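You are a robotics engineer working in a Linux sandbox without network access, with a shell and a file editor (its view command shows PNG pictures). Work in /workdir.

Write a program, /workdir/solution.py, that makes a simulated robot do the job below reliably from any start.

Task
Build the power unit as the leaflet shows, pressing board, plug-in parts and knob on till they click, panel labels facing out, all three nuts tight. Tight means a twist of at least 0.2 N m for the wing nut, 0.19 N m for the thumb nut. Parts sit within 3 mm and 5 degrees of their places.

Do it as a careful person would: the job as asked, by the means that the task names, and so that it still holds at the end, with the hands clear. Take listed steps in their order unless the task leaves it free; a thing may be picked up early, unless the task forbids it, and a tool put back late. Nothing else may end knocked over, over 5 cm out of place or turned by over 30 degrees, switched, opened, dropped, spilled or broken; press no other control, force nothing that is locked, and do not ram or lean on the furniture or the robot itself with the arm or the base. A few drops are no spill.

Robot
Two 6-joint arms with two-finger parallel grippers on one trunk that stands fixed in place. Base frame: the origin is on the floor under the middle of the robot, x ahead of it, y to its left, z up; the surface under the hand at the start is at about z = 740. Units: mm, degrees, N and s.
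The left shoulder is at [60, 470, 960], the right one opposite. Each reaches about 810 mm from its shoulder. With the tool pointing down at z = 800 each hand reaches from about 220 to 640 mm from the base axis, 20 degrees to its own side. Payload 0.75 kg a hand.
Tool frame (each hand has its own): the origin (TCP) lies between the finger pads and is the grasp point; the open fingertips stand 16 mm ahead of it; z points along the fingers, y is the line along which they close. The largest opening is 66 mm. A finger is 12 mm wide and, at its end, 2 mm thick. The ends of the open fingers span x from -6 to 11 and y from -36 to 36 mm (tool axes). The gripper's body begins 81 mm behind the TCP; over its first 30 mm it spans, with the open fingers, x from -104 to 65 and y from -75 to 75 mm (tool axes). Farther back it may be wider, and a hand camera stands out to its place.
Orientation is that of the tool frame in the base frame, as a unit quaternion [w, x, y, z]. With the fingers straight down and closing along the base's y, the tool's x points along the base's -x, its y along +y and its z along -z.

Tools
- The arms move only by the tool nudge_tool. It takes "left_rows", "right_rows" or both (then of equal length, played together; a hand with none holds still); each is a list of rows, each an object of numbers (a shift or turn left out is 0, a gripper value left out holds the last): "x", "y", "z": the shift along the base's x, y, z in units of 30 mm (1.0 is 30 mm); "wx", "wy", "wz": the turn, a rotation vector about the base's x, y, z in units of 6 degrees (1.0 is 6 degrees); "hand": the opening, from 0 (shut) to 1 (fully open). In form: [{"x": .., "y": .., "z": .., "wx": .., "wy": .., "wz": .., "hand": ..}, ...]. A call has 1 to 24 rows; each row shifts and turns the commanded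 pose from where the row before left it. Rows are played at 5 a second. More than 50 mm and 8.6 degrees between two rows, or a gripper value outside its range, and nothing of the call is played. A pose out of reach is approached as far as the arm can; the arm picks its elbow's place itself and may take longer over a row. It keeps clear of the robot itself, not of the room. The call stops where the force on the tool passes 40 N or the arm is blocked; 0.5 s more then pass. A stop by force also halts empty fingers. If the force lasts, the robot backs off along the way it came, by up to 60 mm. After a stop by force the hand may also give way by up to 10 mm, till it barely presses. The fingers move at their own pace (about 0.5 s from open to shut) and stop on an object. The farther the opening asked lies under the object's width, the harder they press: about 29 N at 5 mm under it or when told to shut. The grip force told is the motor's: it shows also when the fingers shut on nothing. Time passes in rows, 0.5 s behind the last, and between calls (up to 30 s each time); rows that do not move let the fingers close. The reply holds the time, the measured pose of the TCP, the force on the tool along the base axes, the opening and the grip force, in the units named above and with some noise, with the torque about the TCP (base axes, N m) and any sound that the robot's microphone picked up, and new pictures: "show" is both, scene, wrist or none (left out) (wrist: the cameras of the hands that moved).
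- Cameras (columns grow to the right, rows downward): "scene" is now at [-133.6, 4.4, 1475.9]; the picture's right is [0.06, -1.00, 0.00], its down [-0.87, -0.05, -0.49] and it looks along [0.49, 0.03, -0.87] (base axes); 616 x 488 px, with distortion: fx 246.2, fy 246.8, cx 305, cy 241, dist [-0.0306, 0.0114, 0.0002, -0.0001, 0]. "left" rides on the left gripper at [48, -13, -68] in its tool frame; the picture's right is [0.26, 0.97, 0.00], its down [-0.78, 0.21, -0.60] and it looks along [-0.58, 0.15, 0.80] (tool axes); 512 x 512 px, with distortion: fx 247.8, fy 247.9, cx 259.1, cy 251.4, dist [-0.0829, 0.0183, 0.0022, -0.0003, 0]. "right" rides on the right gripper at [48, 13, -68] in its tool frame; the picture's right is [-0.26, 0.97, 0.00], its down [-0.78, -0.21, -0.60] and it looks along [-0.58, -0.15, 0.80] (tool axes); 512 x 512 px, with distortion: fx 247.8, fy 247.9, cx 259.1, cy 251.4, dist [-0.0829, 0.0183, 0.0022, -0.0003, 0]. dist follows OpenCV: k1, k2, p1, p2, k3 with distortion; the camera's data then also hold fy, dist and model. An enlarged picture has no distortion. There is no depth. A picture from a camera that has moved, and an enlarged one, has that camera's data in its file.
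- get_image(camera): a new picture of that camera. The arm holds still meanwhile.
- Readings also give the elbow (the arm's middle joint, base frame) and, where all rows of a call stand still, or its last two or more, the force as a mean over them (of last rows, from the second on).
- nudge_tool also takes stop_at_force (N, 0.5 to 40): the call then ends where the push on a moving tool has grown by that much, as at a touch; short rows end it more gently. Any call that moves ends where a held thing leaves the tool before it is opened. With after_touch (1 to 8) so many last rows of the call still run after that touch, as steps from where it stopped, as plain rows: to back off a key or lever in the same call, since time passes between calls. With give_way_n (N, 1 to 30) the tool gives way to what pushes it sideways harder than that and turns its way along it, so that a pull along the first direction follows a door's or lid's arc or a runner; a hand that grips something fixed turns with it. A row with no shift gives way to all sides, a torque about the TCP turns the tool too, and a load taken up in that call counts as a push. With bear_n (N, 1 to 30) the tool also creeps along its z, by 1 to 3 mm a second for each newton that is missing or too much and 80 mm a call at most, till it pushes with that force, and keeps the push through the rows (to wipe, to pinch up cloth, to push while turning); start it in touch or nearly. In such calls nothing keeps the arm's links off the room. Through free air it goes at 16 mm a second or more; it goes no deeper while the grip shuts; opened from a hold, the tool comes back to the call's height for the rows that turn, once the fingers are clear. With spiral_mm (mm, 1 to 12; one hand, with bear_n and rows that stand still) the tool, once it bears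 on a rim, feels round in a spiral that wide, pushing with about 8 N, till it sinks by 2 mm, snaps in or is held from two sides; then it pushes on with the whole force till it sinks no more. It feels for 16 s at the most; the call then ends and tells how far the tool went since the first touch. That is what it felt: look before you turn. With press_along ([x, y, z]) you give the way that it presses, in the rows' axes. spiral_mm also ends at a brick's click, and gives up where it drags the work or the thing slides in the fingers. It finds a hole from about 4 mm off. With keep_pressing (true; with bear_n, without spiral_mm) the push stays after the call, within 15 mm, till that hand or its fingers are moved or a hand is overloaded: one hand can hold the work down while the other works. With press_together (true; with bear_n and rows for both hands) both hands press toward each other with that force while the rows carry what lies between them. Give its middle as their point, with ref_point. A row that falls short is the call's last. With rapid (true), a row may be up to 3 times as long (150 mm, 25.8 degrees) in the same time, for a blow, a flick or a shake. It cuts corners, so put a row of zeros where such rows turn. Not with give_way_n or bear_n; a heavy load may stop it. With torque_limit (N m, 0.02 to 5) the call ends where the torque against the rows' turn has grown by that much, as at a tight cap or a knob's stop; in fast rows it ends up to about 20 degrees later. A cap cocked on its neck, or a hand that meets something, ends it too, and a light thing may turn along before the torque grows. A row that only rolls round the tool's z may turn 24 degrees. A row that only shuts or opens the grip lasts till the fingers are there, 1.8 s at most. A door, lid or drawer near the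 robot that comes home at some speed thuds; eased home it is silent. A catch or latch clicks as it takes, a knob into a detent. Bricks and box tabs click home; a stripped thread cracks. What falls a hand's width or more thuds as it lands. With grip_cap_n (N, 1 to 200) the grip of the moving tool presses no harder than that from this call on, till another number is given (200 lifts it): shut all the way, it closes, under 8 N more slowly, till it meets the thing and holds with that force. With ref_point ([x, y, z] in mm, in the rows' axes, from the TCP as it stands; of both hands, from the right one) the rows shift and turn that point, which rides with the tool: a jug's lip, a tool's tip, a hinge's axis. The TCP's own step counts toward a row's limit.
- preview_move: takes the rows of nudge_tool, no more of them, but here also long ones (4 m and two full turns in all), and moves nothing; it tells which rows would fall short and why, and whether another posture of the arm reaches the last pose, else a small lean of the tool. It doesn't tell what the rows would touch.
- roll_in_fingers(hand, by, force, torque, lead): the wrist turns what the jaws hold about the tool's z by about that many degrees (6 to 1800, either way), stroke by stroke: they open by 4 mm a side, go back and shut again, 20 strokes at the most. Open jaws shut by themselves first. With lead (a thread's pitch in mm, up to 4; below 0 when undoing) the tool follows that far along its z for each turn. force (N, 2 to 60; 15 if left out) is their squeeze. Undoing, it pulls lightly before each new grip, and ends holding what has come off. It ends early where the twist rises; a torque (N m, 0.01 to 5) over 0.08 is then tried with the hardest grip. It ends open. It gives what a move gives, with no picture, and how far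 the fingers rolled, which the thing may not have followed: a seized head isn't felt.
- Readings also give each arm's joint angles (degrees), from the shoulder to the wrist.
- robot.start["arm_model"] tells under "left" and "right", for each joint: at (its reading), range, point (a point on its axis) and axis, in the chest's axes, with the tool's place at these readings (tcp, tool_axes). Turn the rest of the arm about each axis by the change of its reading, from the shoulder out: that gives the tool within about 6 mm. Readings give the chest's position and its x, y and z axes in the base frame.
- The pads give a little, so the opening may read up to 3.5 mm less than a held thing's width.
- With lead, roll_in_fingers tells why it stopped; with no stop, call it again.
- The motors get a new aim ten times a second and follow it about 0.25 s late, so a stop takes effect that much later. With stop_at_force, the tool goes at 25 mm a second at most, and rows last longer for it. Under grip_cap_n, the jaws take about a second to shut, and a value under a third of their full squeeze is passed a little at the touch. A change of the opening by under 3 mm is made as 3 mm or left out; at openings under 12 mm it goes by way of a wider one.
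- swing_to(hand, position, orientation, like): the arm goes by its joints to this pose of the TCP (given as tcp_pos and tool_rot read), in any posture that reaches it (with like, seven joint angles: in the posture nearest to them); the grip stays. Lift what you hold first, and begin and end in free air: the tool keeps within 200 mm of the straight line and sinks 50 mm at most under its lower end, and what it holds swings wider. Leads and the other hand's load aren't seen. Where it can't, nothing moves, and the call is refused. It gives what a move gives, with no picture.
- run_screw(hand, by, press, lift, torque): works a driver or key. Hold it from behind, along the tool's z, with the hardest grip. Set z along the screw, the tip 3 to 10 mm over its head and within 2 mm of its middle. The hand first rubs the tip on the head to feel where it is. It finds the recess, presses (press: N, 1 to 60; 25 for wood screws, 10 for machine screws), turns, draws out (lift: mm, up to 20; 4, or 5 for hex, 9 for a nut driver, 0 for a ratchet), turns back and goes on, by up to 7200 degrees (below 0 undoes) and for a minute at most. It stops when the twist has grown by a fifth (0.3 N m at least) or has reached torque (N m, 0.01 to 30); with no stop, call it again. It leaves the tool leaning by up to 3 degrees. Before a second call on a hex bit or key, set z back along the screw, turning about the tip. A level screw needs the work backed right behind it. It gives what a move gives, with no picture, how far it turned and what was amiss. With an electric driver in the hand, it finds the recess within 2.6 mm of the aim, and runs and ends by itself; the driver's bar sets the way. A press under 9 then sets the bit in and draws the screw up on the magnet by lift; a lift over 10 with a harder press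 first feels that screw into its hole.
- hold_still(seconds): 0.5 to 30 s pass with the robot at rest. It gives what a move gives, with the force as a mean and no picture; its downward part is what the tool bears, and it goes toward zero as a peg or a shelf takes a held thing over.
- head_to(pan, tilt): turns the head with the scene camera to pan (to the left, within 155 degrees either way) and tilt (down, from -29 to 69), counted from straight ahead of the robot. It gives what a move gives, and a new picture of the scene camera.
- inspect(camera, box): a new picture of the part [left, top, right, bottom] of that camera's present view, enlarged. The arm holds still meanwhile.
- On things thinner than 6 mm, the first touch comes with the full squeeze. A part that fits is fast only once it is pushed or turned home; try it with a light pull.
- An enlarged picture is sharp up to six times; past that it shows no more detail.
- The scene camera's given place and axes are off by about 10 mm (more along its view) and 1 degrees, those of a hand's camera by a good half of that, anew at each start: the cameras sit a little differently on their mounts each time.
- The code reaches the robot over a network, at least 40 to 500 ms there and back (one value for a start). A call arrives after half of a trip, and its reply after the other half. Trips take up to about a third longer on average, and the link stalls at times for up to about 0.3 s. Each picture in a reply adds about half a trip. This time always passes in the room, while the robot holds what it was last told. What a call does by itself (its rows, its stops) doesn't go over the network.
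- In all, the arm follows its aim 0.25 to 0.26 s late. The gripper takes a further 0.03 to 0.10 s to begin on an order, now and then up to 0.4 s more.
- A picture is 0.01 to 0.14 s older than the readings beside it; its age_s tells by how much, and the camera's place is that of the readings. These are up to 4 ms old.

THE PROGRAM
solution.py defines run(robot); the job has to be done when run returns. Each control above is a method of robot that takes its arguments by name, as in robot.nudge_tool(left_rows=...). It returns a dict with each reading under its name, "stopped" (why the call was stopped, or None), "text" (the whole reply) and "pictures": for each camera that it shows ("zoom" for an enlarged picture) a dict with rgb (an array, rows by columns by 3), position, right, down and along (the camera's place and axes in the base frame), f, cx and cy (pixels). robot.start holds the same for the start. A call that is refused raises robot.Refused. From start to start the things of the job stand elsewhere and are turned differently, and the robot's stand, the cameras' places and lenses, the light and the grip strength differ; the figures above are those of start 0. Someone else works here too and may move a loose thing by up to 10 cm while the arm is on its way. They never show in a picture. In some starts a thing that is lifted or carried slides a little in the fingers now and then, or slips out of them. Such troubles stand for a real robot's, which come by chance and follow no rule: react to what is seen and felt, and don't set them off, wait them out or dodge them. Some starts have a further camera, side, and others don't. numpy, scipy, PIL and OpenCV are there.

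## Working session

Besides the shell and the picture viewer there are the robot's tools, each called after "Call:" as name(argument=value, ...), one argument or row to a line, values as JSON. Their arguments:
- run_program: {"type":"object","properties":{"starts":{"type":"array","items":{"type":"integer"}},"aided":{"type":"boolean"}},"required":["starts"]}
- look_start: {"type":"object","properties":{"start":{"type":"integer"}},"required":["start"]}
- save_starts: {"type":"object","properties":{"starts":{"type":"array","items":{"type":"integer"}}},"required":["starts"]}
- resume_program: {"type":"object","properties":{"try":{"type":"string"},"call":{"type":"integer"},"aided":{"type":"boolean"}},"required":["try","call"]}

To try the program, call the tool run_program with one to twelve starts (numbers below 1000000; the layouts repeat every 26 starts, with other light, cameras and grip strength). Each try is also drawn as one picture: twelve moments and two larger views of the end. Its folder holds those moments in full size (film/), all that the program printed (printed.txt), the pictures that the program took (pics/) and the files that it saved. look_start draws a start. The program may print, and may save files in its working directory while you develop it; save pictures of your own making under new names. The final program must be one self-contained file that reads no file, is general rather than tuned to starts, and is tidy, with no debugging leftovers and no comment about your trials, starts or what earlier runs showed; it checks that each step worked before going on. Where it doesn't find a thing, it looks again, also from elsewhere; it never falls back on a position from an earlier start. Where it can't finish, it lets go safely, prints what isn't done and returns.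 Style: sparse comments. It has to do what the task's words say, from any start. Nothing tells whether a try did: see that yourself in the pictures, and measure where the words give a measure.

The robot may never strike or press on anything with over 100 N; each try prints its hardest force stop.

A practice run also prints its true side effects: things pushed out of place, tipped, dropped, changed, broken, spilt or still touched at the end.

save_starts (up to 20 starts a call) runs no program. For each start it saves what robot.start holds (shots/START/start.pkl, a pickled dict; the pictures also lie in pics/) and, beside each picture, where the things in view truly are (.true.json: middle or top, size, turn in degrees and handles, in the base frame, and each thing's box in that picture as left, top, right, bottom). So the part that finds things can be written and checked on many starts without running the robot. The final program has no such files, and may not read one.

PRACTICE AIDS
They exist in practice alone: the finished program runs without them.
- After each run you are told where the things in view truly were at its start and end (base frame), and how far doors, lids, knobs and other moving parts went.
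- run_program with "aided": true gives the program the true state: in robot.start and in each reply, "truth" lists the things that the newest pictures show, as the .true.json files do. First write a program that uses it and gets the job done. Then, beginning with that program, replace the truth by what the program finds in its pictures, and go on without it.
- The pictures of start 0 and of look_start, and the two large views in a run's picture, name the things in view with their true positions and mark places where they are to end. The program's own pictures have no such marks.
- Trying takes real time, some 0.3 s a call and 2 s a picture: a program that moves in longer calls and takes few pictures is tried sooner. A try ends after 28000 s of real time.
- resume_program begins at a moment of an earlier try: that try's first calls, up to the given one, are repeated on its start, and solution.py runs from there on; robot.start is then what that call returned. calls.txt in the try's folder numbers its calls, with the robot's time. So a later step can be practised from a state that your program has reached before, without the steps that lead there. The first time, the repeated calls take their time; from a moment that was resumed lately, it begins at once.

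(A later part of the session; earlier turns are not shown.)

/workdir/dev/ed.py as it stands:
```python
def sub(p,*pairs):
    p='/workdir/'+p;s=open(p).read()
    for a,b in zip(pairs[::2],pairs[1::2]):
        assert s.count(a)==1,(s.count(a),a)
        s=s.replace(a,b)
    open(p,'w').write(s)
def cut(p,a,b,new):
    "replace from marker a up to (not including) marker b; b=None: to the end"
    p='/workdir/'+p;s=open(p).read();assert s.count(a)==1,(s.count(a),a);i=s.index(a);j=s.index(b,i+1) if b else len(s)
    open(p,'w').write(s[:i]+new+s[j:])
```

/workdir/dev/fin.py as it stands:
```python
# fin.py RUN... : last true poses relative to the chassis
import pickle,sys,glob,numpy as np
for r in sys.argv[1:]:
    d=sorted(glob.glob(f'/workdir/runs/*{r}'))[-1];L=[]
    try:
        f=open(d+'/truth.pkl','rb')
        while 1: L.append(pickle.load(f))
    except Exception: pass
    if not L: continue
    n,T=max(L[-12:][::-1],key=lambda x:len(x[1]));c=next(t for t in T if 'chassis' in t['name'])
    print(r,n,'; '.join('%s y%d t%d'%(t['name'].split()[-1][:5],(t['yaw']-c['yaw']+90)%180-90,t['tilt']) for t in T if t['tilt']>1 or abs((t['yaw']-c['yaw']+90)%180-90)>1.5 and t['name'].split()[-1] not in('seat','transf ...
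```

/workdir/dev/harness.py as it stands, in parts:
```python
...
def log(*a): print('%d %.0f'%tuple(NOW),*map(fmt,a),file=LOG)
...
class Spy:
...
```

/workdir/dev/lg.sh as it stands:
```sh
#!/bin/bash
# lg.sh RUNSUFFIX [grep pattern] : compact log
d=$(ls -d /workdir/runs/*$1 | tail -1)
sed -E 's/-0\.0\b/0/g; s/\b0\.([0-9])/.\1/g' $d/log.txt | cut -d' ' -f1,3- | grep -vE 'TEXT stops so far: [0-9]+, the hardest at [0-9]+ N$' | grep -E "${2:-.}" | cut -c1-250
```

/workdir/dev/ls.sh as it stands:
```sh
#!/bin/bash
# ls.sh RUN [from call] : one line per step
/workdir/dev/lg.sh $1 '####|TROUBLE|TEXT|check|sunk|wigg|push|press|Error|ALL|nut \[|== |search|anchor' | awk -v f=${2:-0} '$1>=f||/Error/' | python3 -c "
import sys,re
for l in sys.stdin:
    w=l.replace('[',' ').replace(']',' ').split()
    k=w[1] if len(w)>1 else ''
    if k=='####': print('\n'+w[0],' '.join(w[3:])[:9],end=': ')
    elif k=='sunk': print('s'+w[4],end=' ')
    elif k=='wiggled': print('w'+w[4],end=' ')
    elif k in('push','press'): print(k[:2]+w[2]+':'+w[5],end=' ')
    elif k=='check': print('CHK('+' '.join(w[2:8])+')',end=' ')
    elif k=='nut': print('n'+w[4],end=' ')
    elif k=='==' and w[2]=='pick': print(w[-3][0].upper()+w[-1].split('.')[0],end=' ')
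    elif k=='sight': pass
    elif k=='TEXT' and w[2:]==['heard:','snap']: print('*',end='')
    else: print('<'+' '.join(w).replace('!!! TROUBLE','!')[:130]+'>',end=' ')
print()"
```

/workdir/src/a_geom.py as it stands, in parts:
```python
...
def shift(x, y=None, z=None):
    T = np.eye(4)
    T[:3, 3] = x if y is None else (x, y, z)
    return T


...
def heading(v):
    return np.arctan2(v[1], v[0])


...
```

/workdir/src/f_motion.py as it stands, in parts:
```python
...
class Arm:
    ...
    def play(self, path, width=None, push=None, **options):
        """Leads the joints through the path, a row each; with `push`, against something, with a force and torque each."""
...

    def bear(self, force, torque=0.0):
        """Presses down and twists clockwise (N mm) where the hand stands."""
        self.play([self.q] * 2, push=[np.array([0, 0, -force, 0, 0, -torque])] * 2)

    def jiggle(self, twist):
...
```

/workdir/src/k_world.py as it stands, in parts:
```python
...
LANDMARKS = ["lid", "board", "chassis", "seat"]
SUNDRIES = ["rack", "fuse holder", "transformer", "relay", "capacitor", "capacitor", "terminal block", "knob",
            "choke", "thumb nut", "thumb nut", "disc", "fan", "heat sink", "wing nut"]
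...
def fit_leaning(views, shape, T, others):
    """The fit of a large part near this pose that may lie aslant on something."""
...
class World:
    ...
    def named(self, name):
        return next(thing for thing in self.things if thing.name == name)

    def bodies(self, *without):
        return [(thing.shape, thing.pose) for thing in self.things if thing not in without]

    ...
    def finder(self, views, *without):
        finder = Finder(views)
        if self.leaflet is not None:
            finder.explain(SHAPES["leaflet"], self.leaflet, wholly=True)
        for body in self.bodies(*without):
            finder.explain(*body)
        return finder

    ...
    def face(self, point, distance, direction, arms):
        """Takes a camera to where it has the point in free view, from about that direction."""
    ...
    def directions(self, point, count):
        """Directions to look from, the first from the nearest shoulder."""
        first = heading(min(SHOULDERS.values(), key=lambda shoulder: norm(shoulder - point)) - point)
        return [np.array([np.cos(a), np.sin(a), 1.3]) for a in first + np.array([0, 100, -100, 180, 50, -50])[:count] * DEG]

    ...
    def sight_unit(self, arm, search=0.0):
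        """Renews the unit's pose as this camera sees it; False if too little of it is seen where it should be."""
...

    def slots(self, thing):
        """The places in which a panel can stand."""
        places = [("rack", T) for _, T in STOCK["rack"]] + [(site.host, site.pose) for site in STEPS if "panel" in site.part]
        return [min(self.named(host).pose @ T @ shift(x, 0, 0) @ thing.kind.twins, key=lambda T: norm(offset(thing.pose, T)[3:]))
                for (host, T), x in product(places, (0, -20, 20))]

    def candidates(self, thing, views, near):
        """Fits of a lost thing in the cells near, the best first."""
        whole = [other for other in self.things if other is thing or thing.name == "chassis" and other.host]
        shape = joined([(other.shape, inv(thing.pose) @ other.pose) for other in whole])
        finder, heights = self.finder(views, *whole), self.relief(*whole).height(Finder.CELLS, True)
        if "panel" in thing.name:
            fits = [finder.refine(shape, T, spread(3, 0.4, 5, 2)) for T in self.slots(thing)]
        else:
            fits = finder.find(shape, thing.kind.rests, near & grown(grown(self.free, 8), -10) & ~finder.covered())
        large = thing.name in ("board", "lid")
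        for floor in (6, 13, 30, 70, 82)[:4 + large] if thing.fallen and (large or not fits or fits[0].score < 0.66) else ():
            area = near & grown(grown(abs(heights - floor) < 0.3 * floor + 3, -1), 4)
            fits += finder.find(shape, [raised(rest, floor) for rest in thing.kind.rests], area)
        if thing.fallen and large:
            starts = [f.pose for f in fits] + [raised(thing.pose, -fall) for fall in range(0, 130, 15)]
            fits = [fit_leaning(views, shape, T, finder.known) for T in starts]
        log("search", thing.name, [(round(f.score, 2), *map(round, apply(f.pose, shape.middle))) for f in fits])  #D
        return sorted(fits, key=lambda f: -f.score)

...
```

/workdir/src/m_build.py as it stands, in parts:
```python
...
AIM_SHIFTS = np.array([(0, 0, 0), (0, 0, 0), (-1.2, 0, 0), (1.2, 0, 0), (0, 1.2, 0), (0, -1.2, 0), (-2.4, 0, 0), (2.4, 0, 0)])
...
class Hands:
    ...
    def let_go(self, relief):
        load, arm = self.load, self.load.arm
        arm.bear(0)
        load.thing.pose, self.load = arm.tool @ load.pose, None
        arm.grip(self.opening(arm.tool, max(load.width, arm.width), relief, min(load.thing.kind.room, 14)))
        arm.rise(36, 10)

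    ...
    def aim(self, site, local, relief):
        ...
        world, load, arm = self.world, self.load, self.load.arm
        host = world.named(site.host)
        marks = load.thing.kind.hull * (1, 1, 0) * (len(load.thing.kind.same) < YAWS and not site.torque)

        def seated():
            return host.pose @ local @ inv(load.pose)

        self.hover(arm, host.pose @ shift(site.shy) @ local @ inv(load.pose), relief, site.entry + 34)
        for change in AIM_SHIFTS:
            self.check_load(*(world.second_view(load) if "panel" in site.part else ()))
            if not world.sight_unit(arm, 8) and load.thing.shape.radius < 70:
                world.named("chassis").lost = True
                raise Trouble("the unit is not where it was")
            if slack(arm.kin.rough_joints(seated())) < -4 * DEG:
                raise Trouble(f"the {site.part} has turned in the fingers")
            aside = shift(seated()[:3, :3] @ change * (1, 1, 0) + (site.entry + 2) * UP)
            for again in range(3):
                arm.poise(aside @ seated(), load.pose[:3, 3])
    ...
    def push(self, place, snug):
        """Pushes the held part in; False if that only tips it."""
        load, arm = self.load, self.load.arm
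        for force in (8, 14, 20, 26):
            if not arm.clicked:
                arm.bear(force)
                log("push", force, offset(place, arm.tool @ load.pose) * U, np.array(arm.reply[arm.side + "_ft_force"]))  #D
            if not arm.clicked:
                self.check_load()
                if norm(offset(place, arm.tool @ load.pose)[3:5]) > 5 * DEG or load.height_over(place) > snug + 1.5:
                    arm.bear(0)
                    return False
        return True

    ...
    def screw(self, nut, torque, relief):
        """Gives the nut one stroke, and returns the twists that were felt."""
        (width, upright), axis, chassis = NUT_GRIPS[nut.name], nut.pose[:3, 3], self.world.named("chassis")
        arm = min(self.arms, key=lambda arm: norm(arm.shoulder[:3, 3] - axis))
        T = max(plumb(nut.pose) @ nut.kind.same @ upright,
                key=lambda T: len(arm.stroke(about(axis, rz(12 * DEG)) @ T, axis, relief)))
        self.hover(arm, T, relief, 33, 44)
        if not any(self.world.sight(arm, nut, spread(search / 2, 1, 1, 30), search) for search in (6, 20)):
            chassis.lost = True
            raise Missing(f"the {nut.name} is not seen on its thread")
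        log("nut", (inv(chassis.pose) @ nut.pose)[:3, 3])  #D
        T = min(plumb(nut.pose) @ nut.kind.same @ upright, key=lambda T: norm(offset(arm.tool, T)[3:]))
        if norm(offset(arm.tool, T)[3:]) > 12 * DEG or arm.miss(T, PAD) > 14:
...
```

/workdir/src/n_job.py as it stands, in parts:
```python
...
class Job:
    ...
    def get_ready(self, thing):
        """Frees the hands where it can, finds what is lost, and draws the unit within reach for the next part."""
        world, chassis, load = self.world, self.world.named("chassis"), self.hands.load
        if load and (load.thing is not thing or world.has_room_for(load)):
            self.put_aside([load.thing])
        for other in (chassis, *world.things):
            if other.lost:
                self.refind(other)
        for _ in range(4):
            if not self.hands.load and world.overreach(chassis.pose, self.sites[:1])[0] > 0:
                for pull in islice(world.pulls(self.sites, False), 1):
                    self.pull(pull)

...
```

View /workdir/pics/c1.png

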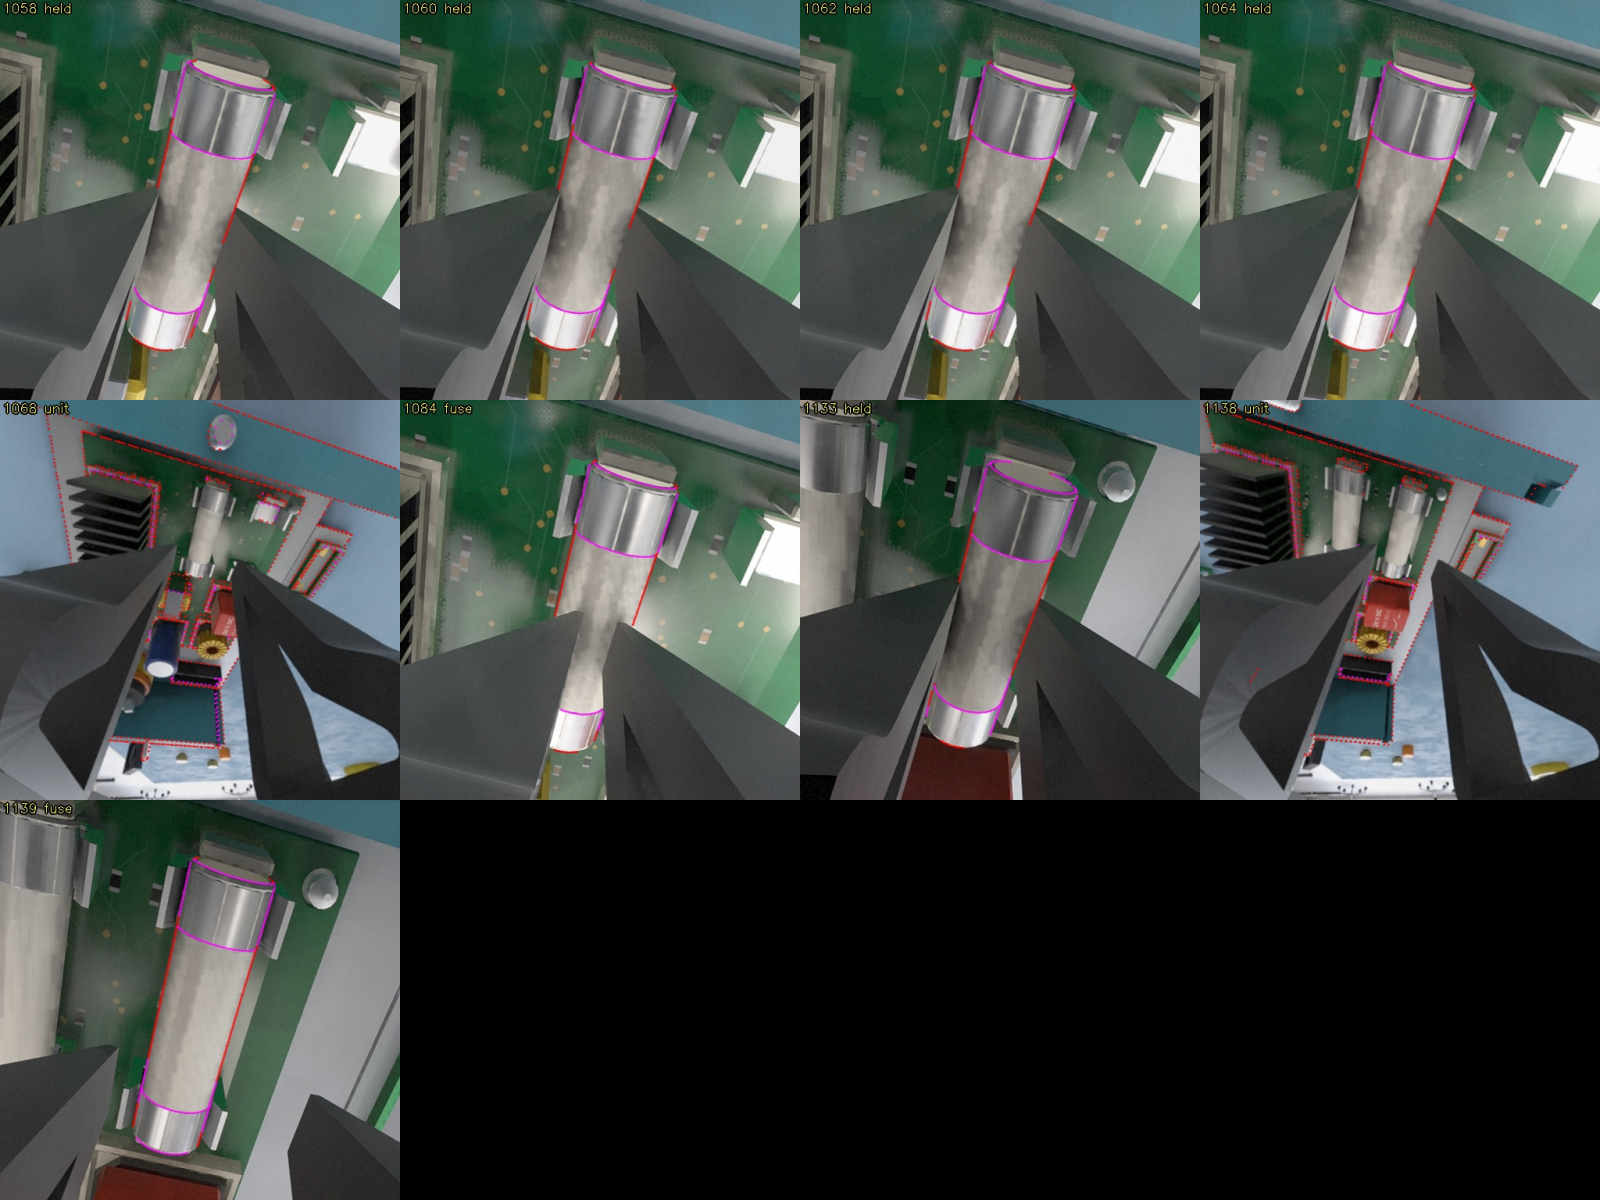

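```bash
cd /workdir && python3 - <<'E'
exec(open('dev/ed.py').read())
sub('src/k_world.py','''            fits = [fit_leaning(views, shape, T, finder.known) for T in starts]
''','''            best = max((fit_leaning(views, shape, T, finder.known) for T in starts), key=lambda f: f.score)
            fits = [fit_leaning(views, shape, best.pose @ shift(x, 0, 0), finder.known) for x in range(-60, 61, 15)]
''','''    def slots(self, thing):''','''    def check_unit(self):
        """Looks at the whole unit from above."""
        chassis = self.named("chassis")
        arm = self.face(chassis.middle, 230, UP, [self.nearest_arm(chassis.middle)])
        chassis.lost = not self.sight_unit(arm, 8)

    def slots(self, thing):''','''    def bodies(self, *without):''','''    def nearest_arm(self, point):
        return min(self.arms, key=lambda arm: norm(arm.shoulder[:3, 3] - point))

    def bodies(self, *without):''','''        first = heading(min(SHOULDERS.values(), key=lambda shoulder: norm(shoulder - point)) - point)
''','''        first = heading(self.nearest_arm(point).shoulder[:3, 3] - point)
''','''        large = thing.name in ("board", "lid")
''','''        large = thing.name in LARGE
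''','''SUNDRIES = [''','''LARGE = ["lid", "board"]
SUNDRIES = [''')
sub('src/m_build.py','''        arm = min(self.arms, key=lambda arm: norm(arm.shoulder[:3, 3] - axis))
''','''        arm = self.world.nearest_arm(axis)
''','''                arm.bear(force)
                log("push"''','''                arm.shove(force)
                log("push"''','''                arm.bear(force)
                log("press"''','''                arm.shove(force)
                log("press"''','''        for change in AIM_SHIFTS:
''','''        for change in AIM_SHIFTS[:2 if site.part == "lid" else None]:
''')
sub('src/f_motion.py','''    def bear(self, force, torque=0.0):
        """Presses down and twists clockwise (N mm) where the hand stands."""
        self.play([self.q] * 2, push=[np.array([0, 0, -force, 0, 0, -torque])] * 2)
''','''    def relax(self):
        self.play([self.q] * 2, push=np.zeros((2, 6)))

    def shove(self, force):
        """Presses down and eases off again in one call, so that no click falls between two calls."""
        self.play([self.q] * 8, push=np.outer([force] * 7 + [2], (0, 0, -1, 0, 0, 0)))
''')
sub('src/n_job.py','''        for other in (chassis, *world.things):
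''','''        if thing.name in LARGE and not self.hands.load and not chassis.lost:
            world.check_unit()
        for other in (chassis, *world.things):
''')
E
sed -i 's/arm\.bear(0)/arm.relax()/' src/*.py; grep -n 'bear(' src/*.py; python3 dev/lint.py; cat dev/lint.py; cat dev/pp.sh
```

```text
attr? {'as_rotvec', 'from_matrix', 'CELLS', 'CORNER', 'from_rotvec', 'SPREAD', 'setter'}
name? set() unused set()
2535 lines; long: 5
# crude check: attributes used but never defined, names never defined, definitions never used
import ast,glob,builtins,sys,numpy as np,cv2,re
src=''.join(l for f in sorted(glob.glob('/workdir/src/*.py')) for l in open(f) if not l.rstrip().endswith('#D'));t=ast.parse(src)
N=list(ast.walk(t));da={n.attr for n in N if isinstance(n,ast.Attribute) and isinstance(n.ctx,ast.Store)};df={n.name for n in N if isinstance(n,(ast.FunctionDef,ast.ClassDef))}
nt=set(' '.join(re.findall(r'namedtuple\("\w+", "(.*)"',src)).split())
ua={n.attr for n in N if isinstance(n,ast.Attribute) and isinstance(n.ctx,ast.Load)};lib=set().union(*[dir(x) for x in(np,np.ndarray,np.linalg,cv2,str,list,dict,np.add,np.random.default_rng(),np.random)])
print('attr?',ua-da-df-nt-lib-{'ConvexHull','Refused','align_vectors','as_matrix','equations','environ','nudge_tool','get_image','inspect','start','query','detectAndCompute','pt'})
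dn={n.id for n in N if isinstance(n,ast.Name) and isinstance(n.ctx,ast.Store)}|{(a.asname or a.name) for n in N if isinstance(n,(ast.Import,ast.ImportFrom)) for a in n.names};ar={n.arg for n in N if isinstance(n,ast.arg)}
un={n.id for n in N if isinstance(n,ast.Name) and isinstance(n.ctx,ast.Load)}
print('name?',un-dn-df-ar-set(dir(builtins))-{n.name for n in N if isinstance(n,ast.ExceptHandler)},'unused',(dn|df|da|ar)-un-ua-{'_','run','__init__','__len__'})
print(len(src.splitlines()),'lines; long:',sum(len(l)>130 for l in src.splitlines()))
if len(sys.argv)>1: open('/workdir/solution.py','w').write(src)
#!/bin/bash
cd /workdir;A=();B=();i=0;for s in "$@";do if ((i++%2));then A+=($s);else B+=($s);fi;done
python3 dev/p2.py ${A[@]} >/tmp/a.txt 2>&1 & python3 dev/p2.py ${B[@]} >/tmp/b.txt 2>&1;wait;cat /tmp/b.txt /tmp/a.txt
```

```bash
cd /workdir && cat > dev/full.sh <<'E'
#!/bin/bash
# the real program with logging
cat > /workdir/solution.py <<EOT
exec(open('/workdir/dev/harness.py').read())
TRIES=10;real=run
def run(robot):
  try: real(Spy(robot));log('ALL OVER')
  except Exception: log(traceback.format_exc());print('CRASH')
EOT
E
chmod +x dev/full.sh; dev/full.sh
df -h /workdir | tail -1; du -sh runs; for d in runs/03[0-7]* runs/040* ; do rm -rf $d/pics $d/film; done; du -sh runs
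```

```text
/dev/vda        252G  6.5G   75G   8% /
4.7G	runs
4.7G	runs
```

Call:
run_program(
  starts=[35,38,39,40,41,43,44,45,46,47,48,49],
  aided=false,
)

```text
start 35: the program ran to its end; ended at 2889 s after 2044 calls; force stops 0; side effects: none; picture: runs/043_start35/film.png
truly, at the start (base frame, mm): unit chassis middle [496.0, 50.0, 781.0], turned -90.0 degrees; white transformer seat middle [318.0, 218.0, 747.0], turned 15.0 degrees; ring transformer middle [335.0, 76.0, 755.0], turned -90.0 degrees; clamp disc middle [354.0, 1.0, 744.0], turned -142.0 degrees; case fan middle [591.0, -356.0, 765.0], turned 67.0 degrees; white front panel middle [540.0, 355.0, 775.0], turned -90.0 degrees; black rear panel middle [580.0, 355.0, 775.0], turned -90.0 degrees; unit lid middle [377.0, 469.0, 753.0], turned 99.0 degrees; main board middle [587.0, -203.0, 752.0], turned -92.0 degrees; blue capacitor middle [501.0, -333.0, 752.0], turned 150.0 degrees; blue capacitor middle [463.0, -403.0, 752.0], turned -163.0 degrees; yellow choke middle [655.0, -58.0, 751.0], turned -50.0 degrees; red relay middle [291.0, -238.0, 751.0], turned -99.0 degrees; black heat sink middle [750.0, -315.0, 756.0], turned 137.0 degrees; white fuse middle [326.0, -175.0, 755.0], turned -90.0 degrees; white fuse middle [362.0, -175.0, 755.0], turned -90.0 degrees
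truly, at the end (base frame, mm): unit chassis middle [367.0, 78.0, 781.0], turned -77.0 degrees; black rear panel middle [454.0, 98.0, 777.0], turned -77.0 degrees; unit lid middle [380.0, 80.0, 821.0], turned -77.0 degrees; thumb nut middle [353.0, 204.0, 817.0], turned -134.0 degrees; thumb nut middle [408.0, -42.0, 817.0], turned -74.0 degrees; orange knob middle [348.0, 1.0, 822.0], turned 178.0 degrees; green terminal plug middle [300.0, -8.0, 758.0], turned -77.0 degrees

start 38: the program ran to its end; ended at 2704 s after 2118 calls; force stops 0; side effects: none; picture: runs/043_start38/film.png
truly, at the start (base frame, mm): unit chassis middle [469.0, 244.0, 781.0], turned -178.0 degrees; white transformer seat middle [265.0, 328.0, 747.0], turned -109.0 degrees; ring transformer middle [268.0, 228.0, 755.0], turned 41.0 degrees; clamp disc middle [251.0, 143.0, 744.0], turned -89.0 degrees; case fan middle [295.0, -120.0, 765.0], turned -66.0 degrees; white front panel middle [490.0, 505.0, 775.0], turned -90.0 degrees; black rear panel middle [530.0, 505.0, 775.0], turned -90.0 degrees; unit lid middle [363.0, 556.0, 753.0], turned -92.0 degrees; main board middle [509.0, -22.0, 752.0], turned -89.0 degrees; blue capacitor middle [389.0, -99.0, 752.0], turned 177.0 degrees; blue capacitor middle [612.0, -233.0, 752.0], turned 154.0 degrees; yellow choke middle [525.0, -261.0, 751.0], turned 102.0 degrees; red relay middle [640.0, -138.0, 751.0], turned 148.0 degrees; black heat sink middle [514.0, -186.0, 756.0], turned 112.0 degrees; white fuse middle [276.0, -25.0, 755.0], turned -90.0 degrees; white fuse middle [312.0, -25.0, 755.0], turned -90.0 degrees
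truly, at the end (base frame, mm): unit chassis middle [441.0, 257.0, 781.0], turned -170.0 degrees; unit lid middle [445.0, 243.0, 821.0], turned -170.0 degrees; thumb nut middle [319.0, 222.0, 817.0], turned -160.0 degrees; thumb nut middle [568.0, 265.0, 817.0], turned 28.0 degrees; orange knob middle [367.0, 278.0, 822.0], turned -98.0 degrees; green terminal plug middle [358.0, 328.0, 758.0], turned -170.0 degrees

start 39: the program ran to its end; ended at 3604 s after 2243 calls; force stops 2, the hardest at 40 N; side effects: none; picture: runs/043_start39/film.png
truly, at the start (base frame, mm): unit chassis middle [562.0, 141.0, 781.0], turned -96.0 degrees; white transformer seat middle [369.0, 273.0, 747.0], turned -96.0 degrees; ring transformer middle [381.0, 171.0, 755.0], turned -111.0 degrees; clamp disc middle [395.0, 65.0, 744.0], turned -84.0 degrees; case fan middle [451.0, -237.0, 765.0], turned 143.0 degrees; white front panel middle [590.0, 455.0, 775.0], turned -90.0 degrees; black rear panel middle [630.0, 455.0, 775.0], turned -90.0 degrees; unit lid middle [446.0, 471.0, 753.0], turned -77.0 degrees; main board middle [640.0, -93.0, 752.0], turned -92.0 degrees; blue capacitor middle [524.0, -197.0, 752.0], turned 62.0 degrees; blue capacitor middle [483.0, -330.0, 752.0], turned 10.0 degrees; yellow choke middle [382.0, -178.0, 751.0], turned 122.0 degrees; red relay middle [357.0, -299.0, 751.0], turned 42.0 degrees; black heat sink middle [679.0, -244.0, 756.0], turned -149.0 degrees; white fuse middle [376.0, -75.0, 755.0], turned -90.0 degrees; white fuse middle [412.0, -75.0, 755.0], turned -90.0 degrees
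truly, at the end (base frame, mm): unit chassis middle [430.0, 140.0, 781.0], turned -103.0 degrees; white transformer seat middle [495.0, 206.0, 753.0], turned 137.0 degrees; ring transformer middle [496.0, 206.0, 764.0], turned 150.0 degrees; clamp disc middle [495.0, 207.0, 783.0], turned -62.0 degrees; case fan middle [423.0, 223.0, 771.0], turned -103.0 degrees; white front panel middle [371.0, 154.0, 777.0], turned -103.0 degrees; black rear panel middle [505.0, 171.0, 778.0], turned 168.0 degrees; unit lid middle [446.0, 471.0, 753.0], turned -77.0 degrees; main board middle [435.0, 97.0, 764.0], turned -102.0 degrees; blue capacitor middle [448.0, 146.0, 776.0], turned -102.0 degrees; blue capacitor middle [485.0, 138.0, 776.0], turned -102.0 degrees; yellow choke middle [408.0, 152.0, 765.0], turned -102.0 degrees; red relay middle [395.0, 112.0, 770.0], turned -102.0 degrees; black heat sink middle [467.0, 56.0, 770.0], turned -102.0 degrees; white fuse middle [387.0, 64.0, 766.0], turned -102.0 degrees; white fuse middle [418.0, 57.0, 766.0], turned 78.0 degrees
Stopped, because the rear panel is not to be found. Not done: rear panel, lid, knob, thumb nut, thumb nut

start 40: the program ran to its end; ended at 2450 s after 1910 calls; force stops 1, the hardest at 40 N; side effects: none; picture: runs/043_start40/film.png
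truly, at the start (base frame, mm): unit chassis middle [460.0, 299.0, 781.0], turned -74.0 degrees; white transformer seat middle [275.0, 427.0, 747.0], turned -82.0 degrees; ring transformer middle [262.0, 334.0, 755.0], turned -83.0 degrees; clamp disc middle [290.0, 252.0, 744.0], turned -93.0 degrees; case fan middle [336.0, -176.0, 765.0], turned -152.0 degrees; white front panel middle [490.0, 605.0, 775.0], turned -90.0 degrees; black rear panel middle [530.0, 605.0, 775.0], turned -90.0 degrees; unit lid middle [342.0, 685.0, 753.0], turned -82.0 degrees; main board middle [571.0, 29.0, 752.0], turned -99.0 degrees; blue capacitor middle [333.0, -81.0, 752.0], turned -27.0 degrees; blue capacitor middle [395.0, -157.0, 752.0], turned 63.0 degrees; yellow choke middle [416.0, 50.0, 751.0], turned 131.0 degrees; red relay middle [443.0, -243.0, 751.0], turned 133.0 degrees; black heat sink middle [229.0, 85.0, 756.0], turned -75.0 degrees; white fuse middle [276.0, 75.0, 755.0], turned -90.0 degrees; white fuse middle [312.0, 75.0, 755.0], turned -90.0 degrees
truly, at the end (base frame, mm): unit chassis middle [459.0, 299.0, 781.0], turned -74.0 degrees; unit lid middle [471.0, 303.0, 821.0], turned -74.0 degrees; main board middle [483.0, 264.0, 764.0], turned -74.0 degrees; thumb nut middle [507.0, 182.0, 817.0], turned -117.0 degrees; orange knob middle [444.0, 223.0, 822.0], turned -122.0 degrees

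start 41: the program ran to its end; ended at 2082 s after 1567 calls; force stops 0; side effects: none; picture: runs/043_start41/film.png
truly, at the start (base frame, mm): unit chassis middle [486.0, 202.0, 781.0], turned -81.0 degrees; white transformer seat middle [269.0, 342.0, 747.0], turned -75.0 degrees; ring transformer middle [283.0, 230.0, 755.0], turned -98.0 degrees; clamp disc middle [253.0, 147.0, 744.0], turned 144.0 degrees; case fan middle [457.0, -166.0, 765.0], turned 76.0 degrees; white front panel middle [490.0, 505.0, 775.0], turned -90.0 degrees; black rear panel middle [530.0, 505.0, 775.0], turned -90.0 degrees; unit lid middle [358.0, 537.0, 753.0], turned 95.0 degrees; main board middle [598.0, -86.0, 752.0], turned 57.0 degrees; blue capacitor middle [388.0, -144.0, 752.0], turned 129.0 degrees; blue capacitor middle [287.0, -208.0, 752.0], turned 7.0 degrees; yellow choke middle [318.0, -344.0, 751.0], turned -73.0 degrees; red relay middle [349.0, -205.0, 751.0], turned 13.0 degrees; black heat sink middle [356.0, -275.0, 756.0], turned 96.0 degrees; white fuse middle [276.0, -25.0, 755.0], turned -90.0 degrees; white fuse middle [312.0, -25.0, 755.0], turned -90.0 degrees
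truly, at the end (base frame, mm): unit chassis middle [485.0, 203.0, 781.0], turned -81.0 degrees; white front panel middle [425.0, 194.0, 777.0], turned -81.0 degrees; unit lid middle [498.0, 206.0, 821.0], turned -81.0 degrees; thumb nut middle [425.0, 433.0, 747.0], turned 59.0 degrees; thumb nut middle [292.0, -121.0, 747.0], turned -36.0 degrees; orange knob middle [461.0, 129.0, 822.0], turned -143.0 degrees; green terminal plug middle [413.0, 120.0, 758.0], turned -81.0 degrees
Stopped, because the unit is not where it was. Not done: thumb nut, thumb nut

start 43: the program ran to its end; ended at 2711 s after 2095 calls; force stops 2, the hardest at 40 N; side effects: none; picture: runs/043_start43/film.png
truly, at the start (base frame, mm): unit chassis middle [483.0, 121.0, 781.0], turned -91.0 degrees; white transformer seat middle [318.0, 250.0, 747.0], turned -90.0 degrees; ring transformer middle [446.0, -118.0, 755.0], turned 24.0 degrees; clamp disc middle [297.0, 13.0, 744.0], turned 175.0 degrees; case fan middle [498.0, -370.0, 765.0], turned -140.0 degrees; white front panel middle [540.0, 405.0, 775.0], turned -90.0 degrees; black rear panel middle [580.0, 405.0, 775.0], turned -90.0 degrees; unit lid middle [413.0, 511.0, 753.0], turned -89.0 degrees; main board middle [582.0, -124.0, 752.0], turned -106.0 degrees; blue capacitor middle [641.0, 27.0, 752.0], turned -98.0 degrees; blue capacitor middle [370.0, -435.0, 752.0], turned -67.0 degrees; yellow choke middle [410.0, -316.0, 751.0], turned -124.0 degrees; red relay middle [284.0, -180.0, 751.0], turned 85.0 degrees; black heat sink middle [361.0, -241.0, 756.0], turned -152.0 degrees; white fuse middle [326.0, -125.0, 755.0], turned -90.0 degrees; white fuse middle [362.0, -125.0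, 755.0], turned -90.0 degrees
truly, at the end (base frame, mm): unit chassis middle [418.0, 125.0, 781.0], turned -130.0 degrees; white front panel middle [372.0, 164.0, 777.0], turned -130.0 degrees; unit lid middle [430.0, 117.0, 821.0], turned -130.0 degrees; thumb nut middle [509.0, 213.0, 817.0], turned -172.0 degrees; thumb nut middle [349.0, 19.0, 817.0], turned 47.0 degrees; orange knob middle [348.0, 94.0, 822.0], turned -101.0 degrees; green terminal plug middle [309.0, 124.0, 758.0], turned -130.0 degrees

start 44: the program ran to its end; ended at 2533 s after 1810 calls; force stops 0; side effects: none; picture: runs/043_start44/film.png
truly, at the start (base frame, mm): unit chassis middle [485.0, 267.0, 781.0], turned -83.0 degrees; white transformer seat middle [249.0, 358.0, 747.0], turned 154.0 degrees; ring transformer middle [286.0, 263.0, 755.0], turned -88.0 degrees; clamp disc middle [205.0, -28.0, 744.0], turned 129.0 degrees; case fan middle [617.0, -126.0, 765.0], turned 140.0 degrees; white front panel middle [490.0, 555.0, 775.0], turned -90.0 degrees; black rear panel middle [530.0, 555.0, 775.0], turned -90.0 degrees; unit lid middle [332.0, 626.0, 753.0], turned 112.0 degrees; main board middle [491.0, 15.0, 752.0], turned -84.0 degrees; blue capacitor middle [303.0, 119.0, 752.0], turned -13.0 degrees; blue capacitor middle [371.0, 19.0, 752.0], turned -64.0 degrees; yellow choke middle [543.0, -244.0, 751.0], turned -172.0 degrees; red relay middle [304.0, -66.0, 751.0], turned -142.0 degrees; black heat sink middle [600.0, 26.0, 756.0], turned -86.0 degrees; white fuse middle [276.0, 25.0, 755.0], turned -90.0 degrees; white fuse middle [312.0, 25.0, 755.0], turned -90.0 degrees
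truly, at the end (base frame, mm): unit chassis middle [479.0, 270.0, 781.0], turned -85.0 degrees; white front panel middle [419.0, 265.0, 777.0], turned -85.0 degrees; unit lid middle [493.0, 271.0, 821.0], turned -85.0 degrees; thumb nut middle [482.0, 397.0, 817.0], turned 68.0 degrees; thumb nut middle [504.0, 146.0, 817.0], turned -96.0 degrees; orange knob middle [452.0, 197.0, 822.0], turned -113.0 degrees; green terminal plug middle [402.0, 193.0, 758.0], turned -84.0 degrees

start 45: the program ran to its end; ended at 2774 s after 1754 calls; force stops 0; side effects: none; picture: runs/043_start45/film.png
truly, at the start (base frame, mm): unit chassis middle [446.0, 150.0, 781.0], turned -90.0 degrees; white transformer seat middle [300.0, 163.0, 747.0], turned -92.0 degrees; ring transformer middle [584.0, 228.0, 755.0], turned 2.0 degrees; clamp disc middle [296.0, 84.0, 744.0], turned 11.0 degrees; case fan middle [609.0, -296.0, 765.0], turned -134.0 degrees; white front panel middle [490.0, 455.0, 775.0], turned -90.0 degrees; black rear panel middle [530.0, 455.0, 775.0], turned -90.0 degrees; unit lid middle [352.0, 493.0, 753.0], turned 78.0 degrees; main board middle [526.0, -79.0, 752.0], turned -86.0 degrees; blue capacitor middle [417.0, -150.0, 752.0], turned 167.0 degrees; blue capacitor middle [367.0, -354.0, 752.0], turned -12.0 degrees; yellow choke middle [352.0, -287.0, 751.0], turned -164.0 degrees; red relay middle [460.0, -234.0, 751.0], turned -144.0 degrees; black heat sink middle [258.0, -211.0, 756.0], turned 125.0 degrees; white fuse middle [276.0, -75.0, 755.0], turned -90.0 degrees; white fuse middle [312.0, -75.0, 755.0], turned -90.0 degrees
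truly, at the end (base frame, mm): unit chassis middle [421.0, 171.0, 781.0], turned -102.0 degrees; white front panel middle [362.0, 184.0, 777.0], turned -102.0 degrees; unit lid middle [435.0, 168.0, 821.0], turned -102.0 degrees; thumb nut middle [462.0, 291.0, 817.0], turned 111.0 degrees; thumb nut middle [409.0, 45.0, 817.0], turned -176.0 degrees; orange knob middle [373.0, 110.0, 822.0], turned -134.0 degrees; green terminal plug middle [325.0, 120.0, 758.0], turned -102.0 degrees

start 46: the program ran to its end; ended at 3372 s after 1640 calls; force stops 0; side effects: none; picture: runs/043_start46/film.png
truly, at the start (base frame, mm): unit chassis middle [502.0, 48.0, 781.0], turned -75.0 degrees; white transformer seat middle [314.0, 243.0, 747.0], turned 58.0 degrees; ring transformer middle [305.0, 50.0, 755.0], turned -101.0 degrees; clamp disc middle [245.0, -65.0, 744.0], turned 123.0 degrees; case fan middle [300.0, -333.0, 765.0], turned -174.0 degrees; white front panel middle [490.0, 355.0, 775.0], turned -90.0 degrees; black rear panel middle [530.0, 355.0, 775.0], turned -90.0 degrees; unit lid middle [345.0, 461.0, 753.0], turned 85.0 degrees; main board middle [562.0, -198.0, 752.0], turned -88.0 degrees; blue capacitor middle [424.0, -246.0, 752.0], turned -2.0 degrees; blue capacitor middle [396.0, -315.0, 752.0], turned 135.0 degrees; yellow choke middle [580.0, -433.0, 751.0], turned 78.0 degrees; red relay middle [694.0, -323.0, 751.0], turned 175.0 degrees; black heat sink middle [366.0, -159.0, 756.0], turned 98.0 degrees; white fuse middle [276.0, -175.0, 755.0], turned -90.0 degrees; white fuse middle [312.0, -175.0, 755.0], turned -90.0 degrees
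truly, at the end (base frame, mm): unit chassis middle [502.0, 48.0, 781.0], turned -75.0 degrees; white transformer seat middle [314.0, 243.0, 747.0], turned 58.0 degrees; ring transformer middle [305.0, 50.0, 755.0], turned -101.0 degrees; clamp disc middle [245.0, -65.0, 744.0], turned 123.0 degrees; case fan middle [300.0, -333.0, 765.0], turned -174.0 degrees; white front panel middle [490.0, 355.0, 775.0], turned -90.0 degrees; black rear panel middle [530.0, 355.0, 775.0], turned -90.0 degrees; unit lid middle [345.0, 461.0, 753.0], turned 85.0 degrees; main board middle [562.0, -198.0, 752.0], turned -88.0 degrees; blue capacitor middle [424.0, -246.0, 752.0], turned -2.0 degrees; blue capacitor middle [396.0, -315.0, 752.0], turned 135.0 degrees; yellow choke middle [580.0, -433.0, 751.0], turned 78.0 degrees; red relay middle [694.0, -323.0, 751.0], turned 175.0 degrees; black heat sink middle [366.0, -159.0, 756.0], turned 98.0 degrees; white fuse middle [276.0, -175.0, 755.0], turned -90.0 degrees; white fuse middle [312.0, -175.0, 755.0], turned -90.0 degrees
Stopped, because not found: lid, rack. Not done: seat, board, transformer, disc, wing nut, choke, capacitor, capacitor, heat sink, relay, fuse, fuse, terminal block, fan, front panel, rear panel, lid, knob, thumb nut, thumb nut

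start 47: the program ran to its end; ended at 2371 s after 1859 calls; force stops 1, the hardest at 48 N; side effects: none; picture: runs/043_start47/film.png
truly, at the start (base frame, mm): unit chassis middle [476.0, 252.0, 781.0], turned -91.0 degrees; white transformer seat middle [314.0, 355.0, 747.0], turned -93.0 degrees; ring transformer middle [312.0, 274.0, 755.0], turned -154.0 degrees; clamp disc middle [316.0, 174.0, 744.0], turned -50.0 degrees; case fan middle [498.0, -160.0, 765.0], turned 28.0 degrees; white front panel middle [540.0, 555.0, 775.0], turned -90.0 degrees; black rear panel middle [580.0, 555.0, 775.0], turned -90.0 degrees; unit lid middle [361.0, 569.0, 753.0], turned -95.0 degrees; main board middle [633.0, -66.0, 752.0], turned -165.0 degrees; blue capacitor middle [414.0, 68.0, 752.0], turned -44.0 degrees; blue capacitor middle [634.0, 93.0, 752.0], turned -111.0 degrees; yellow choke middle [286.0, -219.0, 751.0], turned 157.0 degrees; red relay middle [432.0, 1.0, 751.0], turned -148.0 degrees; black heat sink middle [341.0, -82.0, 756.0], turned 45.0 degrees; white fuse middle [326.0, 25.0, 755.0], turned -90.0 degrees; white fuse middle [362.0, 25.0, 755.0], turned -90.0 degrees
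truly, at the end (base frame, mm): unit chassis middle [442.0, 252.0, 781.0], turned -106.0 degrees; white transformer seat middle [511.0, 315.0, 753.0], turned -158.0 degrees; ring transformer middle [510.0, 315.0, 764.0], turned 148.0 degrees; clamp disc middle [511.0, 315.0, 783.0], turned -81.0 degrees; case fan middle [440.0, 336.0, 771.0], turned -106.0 degrees; white front panel middle [384.0, 269.0, 777.0], turned -106.0 degrees; black rear panel middle [528.0, 228.0, 777.0], turned -106.0 degrees; unit lid middle [457.0, 248.0, 821.0], turned -106.0 degrees; main board middle [444.0, 210.0, 764.0], turned -106.0 degrees; blue capacitor middle [497.0, 247.0, 776.0], turned -106.0 degrees; blue capacitor middle [460.0, 257.0, 776.0], turned -106.0 degrees; yellow choke middle [421.0, 267.0, 765.0], turned -106.0 degrees; red relay middle [406.0, 227.0, 770.0], turned -106.0 degrees; black heat sink middle [473.0, 166.0, 770.0], turned 74.0 degrees; white fuse middle [394.0, 180.0, 766.0], turned -106.0 degrees; white fuse middle [425.0, 171.0, 766.0], turned -106.0 degrees

start 48: the program ran to its end; ended at 3175 s after 2249 calls; force stops 1, the hardest at 42 N; side effects: none; picture: runs/043_start48/film.png
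truly, at the start (base frame, mm): unit chassis middle [453.0, 154.0, 781.0], turned -89.0 degrees; white transformer seat middle [268.0, 219.0, 747.0], turned -101.0 degrees; ring transformer middle [269.0, 101.0, 755.0], turned -127.0 degrees; clamp disc middle [404.0, -164.0, 744.0], turned 48.0 degrees; case fan middle [480.0, -336.0, 765.0], turned 54.0 degrees; white front panel middle [490.0, 455.0, 775.0], turned -90.0 degrees; black rear panel middle [530.0, 455.0, 775.0], turned -90.0 degrees; unit lid middle [339.0, 453.0, 753.0], turned -100.0 degrees; main board middle [530.0, -121.0, 752.0], turned -83.0 degrees; blue capacitor middle [287.0, -236.0, 752.0], turned 150.0 degrees; blue capacitor middle [545.0, -293.0, 752.0], turned 149.0 degrees; yellow choke middle [588.0, 66.0, 751.0], turned 120.0 degrees; red relay middle [355.0, -372.0, 751.0], turned 152.0 degrees; black heat sink middle [412.0, -248.0, 756.0], turned 179.0 degrees; white fuse middle [276.0, -75.0, 755.0], turned -90.0 degrees; white fuse middle [312.0, -75.0, 755.0], turned -90.0 degrees
truly, at the end (base frame, mm): unit chassis middle [428.0, 173.0, 781.0], turned -100.0 degrees; white front panel middle [369.0, 184.0, 777.0], turned -100.0 degrees; unit lid middle [441.0, 170.0, 821.0], turned -100.0 degrees; thumb nut middle [464.0, 295.0, 817.0], turned -158.0 degrees; thumb nut middle [420.0, 47.0, 817.0], turned -7.0 degrees; orange knob middle [382.0, 109.0, 822.0], turned 142.0 degrees; green terminal plug middle [333.0, 119.0, 758.0], turned -100.0 degrees

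start 49: the program ran to its end; ended at 2619 s after 1889 calls; force stops 0; side effects: none; picture: runs/043_start49/film.png
truly, at the start (base frame, mm): unit chassis middle [484.0, 144.0, 781.0], turned -179.0 degrees; white transformer seat middle [270.0, 214.0, 747.0], turned 97.0 degrees; ring transformer middle [275.0, 102.0, 755.0], turned -166.0 degrees; clamp disc middle [275.0, -11.0, 744.0], turned 98.0 degrees; case fan middle [377.0, -82.0, 765.0], turned -60.0 degrees; white front panel middle [490.0, 405.0, 775.0], turned -90.0 degrees; black rear panel middle [530.0, 405.0, 775.0], turned -90.0 degrees; unit lid middle [352.0, 415.0, 753.0], turned 82.0 degrees; main board middle [533.0, -126.0, 752.0], turned -101.0 degrees; blue capacitor middle [705.0, -270.0, 752.0], turned -85.0 degrees; blue capacitor middle [429.0, -258.0, 752.0], turned 42.0 degrees; yellow choke middle [513.0, -282.0, 751.0], turned -5.0 degrees; red relay middle [294.0, -247.0, 751.0], turned 64.0 degrees; black heat sink middle [369.0, -276.0, 756.0], turned -87.0 degrees; white fuse middle [276.0, -125.0, 755.0], turned -90.0 degrees; white fuse middle [312.0, -125.0, 755.0], turned -90.0 degrees
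truly, at the end (base frame, mm): unit chassis middle [415.0, 166.0, 781.0], turned -162.0 degrees; unit lid middle [420.0, 153.0, 821.0], turned -162.0 degrees; thumb nut middle [539.0, 191.0, 817.0], turned 52.0 degrees; thumb nut middle [299.0, 114.0, 817.0], turned -101.0 degrees; orange knob middle [339.0, 177.0, 822.0], turned -165.0 degrees; green terminal plug middle [323.0, 225.0, 758.0], turned -162.0 degrees
```

```bash
cd /workdir; dev/lg.sh 043_start46 . | cut -c1-60 | head -62 | awk '{printf "%s; ", $0} END {print ""}'; echo; dev/lg.sh 043_start41 'STATE|unit|TROUBLE|search|pick' | tail -42 | head -24 | cut -c1-140; echo; dev/ls.sh 043_start39 | tail -2 | cut -c1-1500
```

```text
56 lid 24/20; 56 board 69; 56 chass 57/16; 56 seat 9/8; 56 lid 20/18; 56 board 70; 56 chass 70/21; 56 seat 34/11; 56 rack 19/15; 56 fuse  78/32; 56 trans 63; 56 relay 81; 56 capac 77/71; 56 capac 71/14; 56 termi 73; 56 knob 89; 56 choke 76/47; 56 thumb 89/89; 56 thumb 89; 56 disc 76/51; 56 fan 84/48; 56 heat  87; 56 wing  85/41; 110 lid 25/18; 110 board 70; 110 chass 75/21; 110 seat 17/17; 110 lid 26/14; 110 board 70; 110 chass 76/16; 110 seat 39/17; 110 rack 29/22; 110 fuse  83/46; 110 trans 74; 110 relay 78; 110 capac 74/74; 110 capac 74/13; 110 termi 74; 110 knob 90; 110 choke 72/47; 110 thumb 88/86; 110 thumb 86; 110 disc 84/48; 110 fan 87/47; 110 heat  86; 110 wing  73/22; 164 lid 23/14; 164 board 71; 164 chass 72/14; 164 seat 38/17; 164 lid 24/12; 164 board 70; 164 chass 72/18; 164 seat 39/17; 164 rack 32/17; 164 fuse  30/25; 164 trans 75; 164 relay 79; 164 capac 84/76; 164 capac 76/10; 164 termi 77; 164 knob 89; 

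1245 unit .70 143 [.3 .1 -.1 0 -.1 .0]
1257 unit .75 166 [-.7 .9 -.2 .0 .0 .0]
1258 #### STATE 18 thumb nut
1258 == pick thumb nut .01 left 25.50 .82
1270 unit .91 45 [0 -.4 .5 -.1 .4 -.3]
1270 !!! TROUBLE the unit is not where it was
1290 search chassis [(.81, 492, 207, 788)]
1290 == pick thumb nut .00 left 25.50 .81
1302 unit .80 52 [.1 -.1 -.4 0 .1 .0]
1302 !!! TROUBLE the unit is not where it was
1321 search chassis [(.8, 492, 207, 787)]
1321 == pick thumb nut .00 left 25.50 .81
1333 unit .85 48 [.4 .1 -.2 0 .2 .0]
1333 !!! TROUBLE the unit is not where it was
1352 search chassis [(.81, 492, 207, 788)]
1352 == pick thumb nut .00 left 25.50 .81
1364 unit .83 46 [.3 0 -.5 .0 .1 0]
1364 !!! TROUBLE the unit is not where it was
1383 search chassis [(.82, 492, 207, 788)]
1383 == pick thumb nut .00 left 25.50 .81
1395 unit .87 46 [.8 -.3 -.9 -.1 .1 0]
1395 !!! TROUBLE the unit is not where it was
1415 search chassis [(.8, 492, 207, 787)]
1415 == pick thumb nut .00 left 25.50 .81

1459 14 front : L <1476 anchor .9 -.2 -.8 .2 -.1 -.3> s-1.0 CHK(.2 .1 .1 .0 0 0) 
1509 15 rear p: L9 <1527 anchor 1.0 -.4 -.3 -.1 .8 .3> s62.3 w62.2 <1553 anchor -2.9 1.6 9.5 -.8 -.6 -.8> s56.3 w52.8 s23.9 w20.5 s20.6 w20.4 <1592 anchor 13.9 -1.0 -5.2 .2 15.2 .4> s61.3 w61.2 <1619 anchor .1 -.3 7.9 .4 -1.3 -.1> s36.7 w35.4 s35.7 w34.8 <1653 TEXT left hand out of reach, approached as far as the arm can: row 14 (row 14: the arm is stretched; short by 10.0 mm and .0 > <1653 ! the left arm fell short (out of reach)> <1663 TEXT stopped in row 5 (left hand): the held thing left the tool; the commanded pose is now the measured one> <1663 ! the left arm fell short (stopped in row 5 (left hand): the held thing left the tool; the commanded pose is now the measured> <1675 search rear panel (.39, 590, 450, 774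), (.29, 597, 462, 774), (.38, 589, 420, 774), (.11, 633, 453, 774), (.09, 633, 467, 774> <1684 search rear panel (.22, 601, 450, 774), (.23, 596, 460, 774), (.34, 590, 424, 774), (.09, 632, 452, 774), (.07, 633, 469, 774> <1739 search rear panel (.21, 595, 441, 773), (.26, 586, 461, 773), (.32, 593, 422, 773), (.06, 640, 453, 774), (.06, 639, 468, 774> <1739 ! the rear panel is not to be found> <1747 search rear panel (.27, 595, 441, 774), (.28, 596, 462, 774), (.28, 594, 424, 774), (.09, 634, 445, 774), (.09, 634, 474, 774> <1756 search rear panel (.2, 596, 442, 774), (.23, 596, 459, 774), (.25, 591, 424, 773), (.11, 629, 445, 774), (.08, 635, 469, 775)> <1811 search rear panel (.21, 595, 439, 773), (.29, 591, 456, 772), (.23, 594, 424, 774), (.06, 640, 453, 77
```

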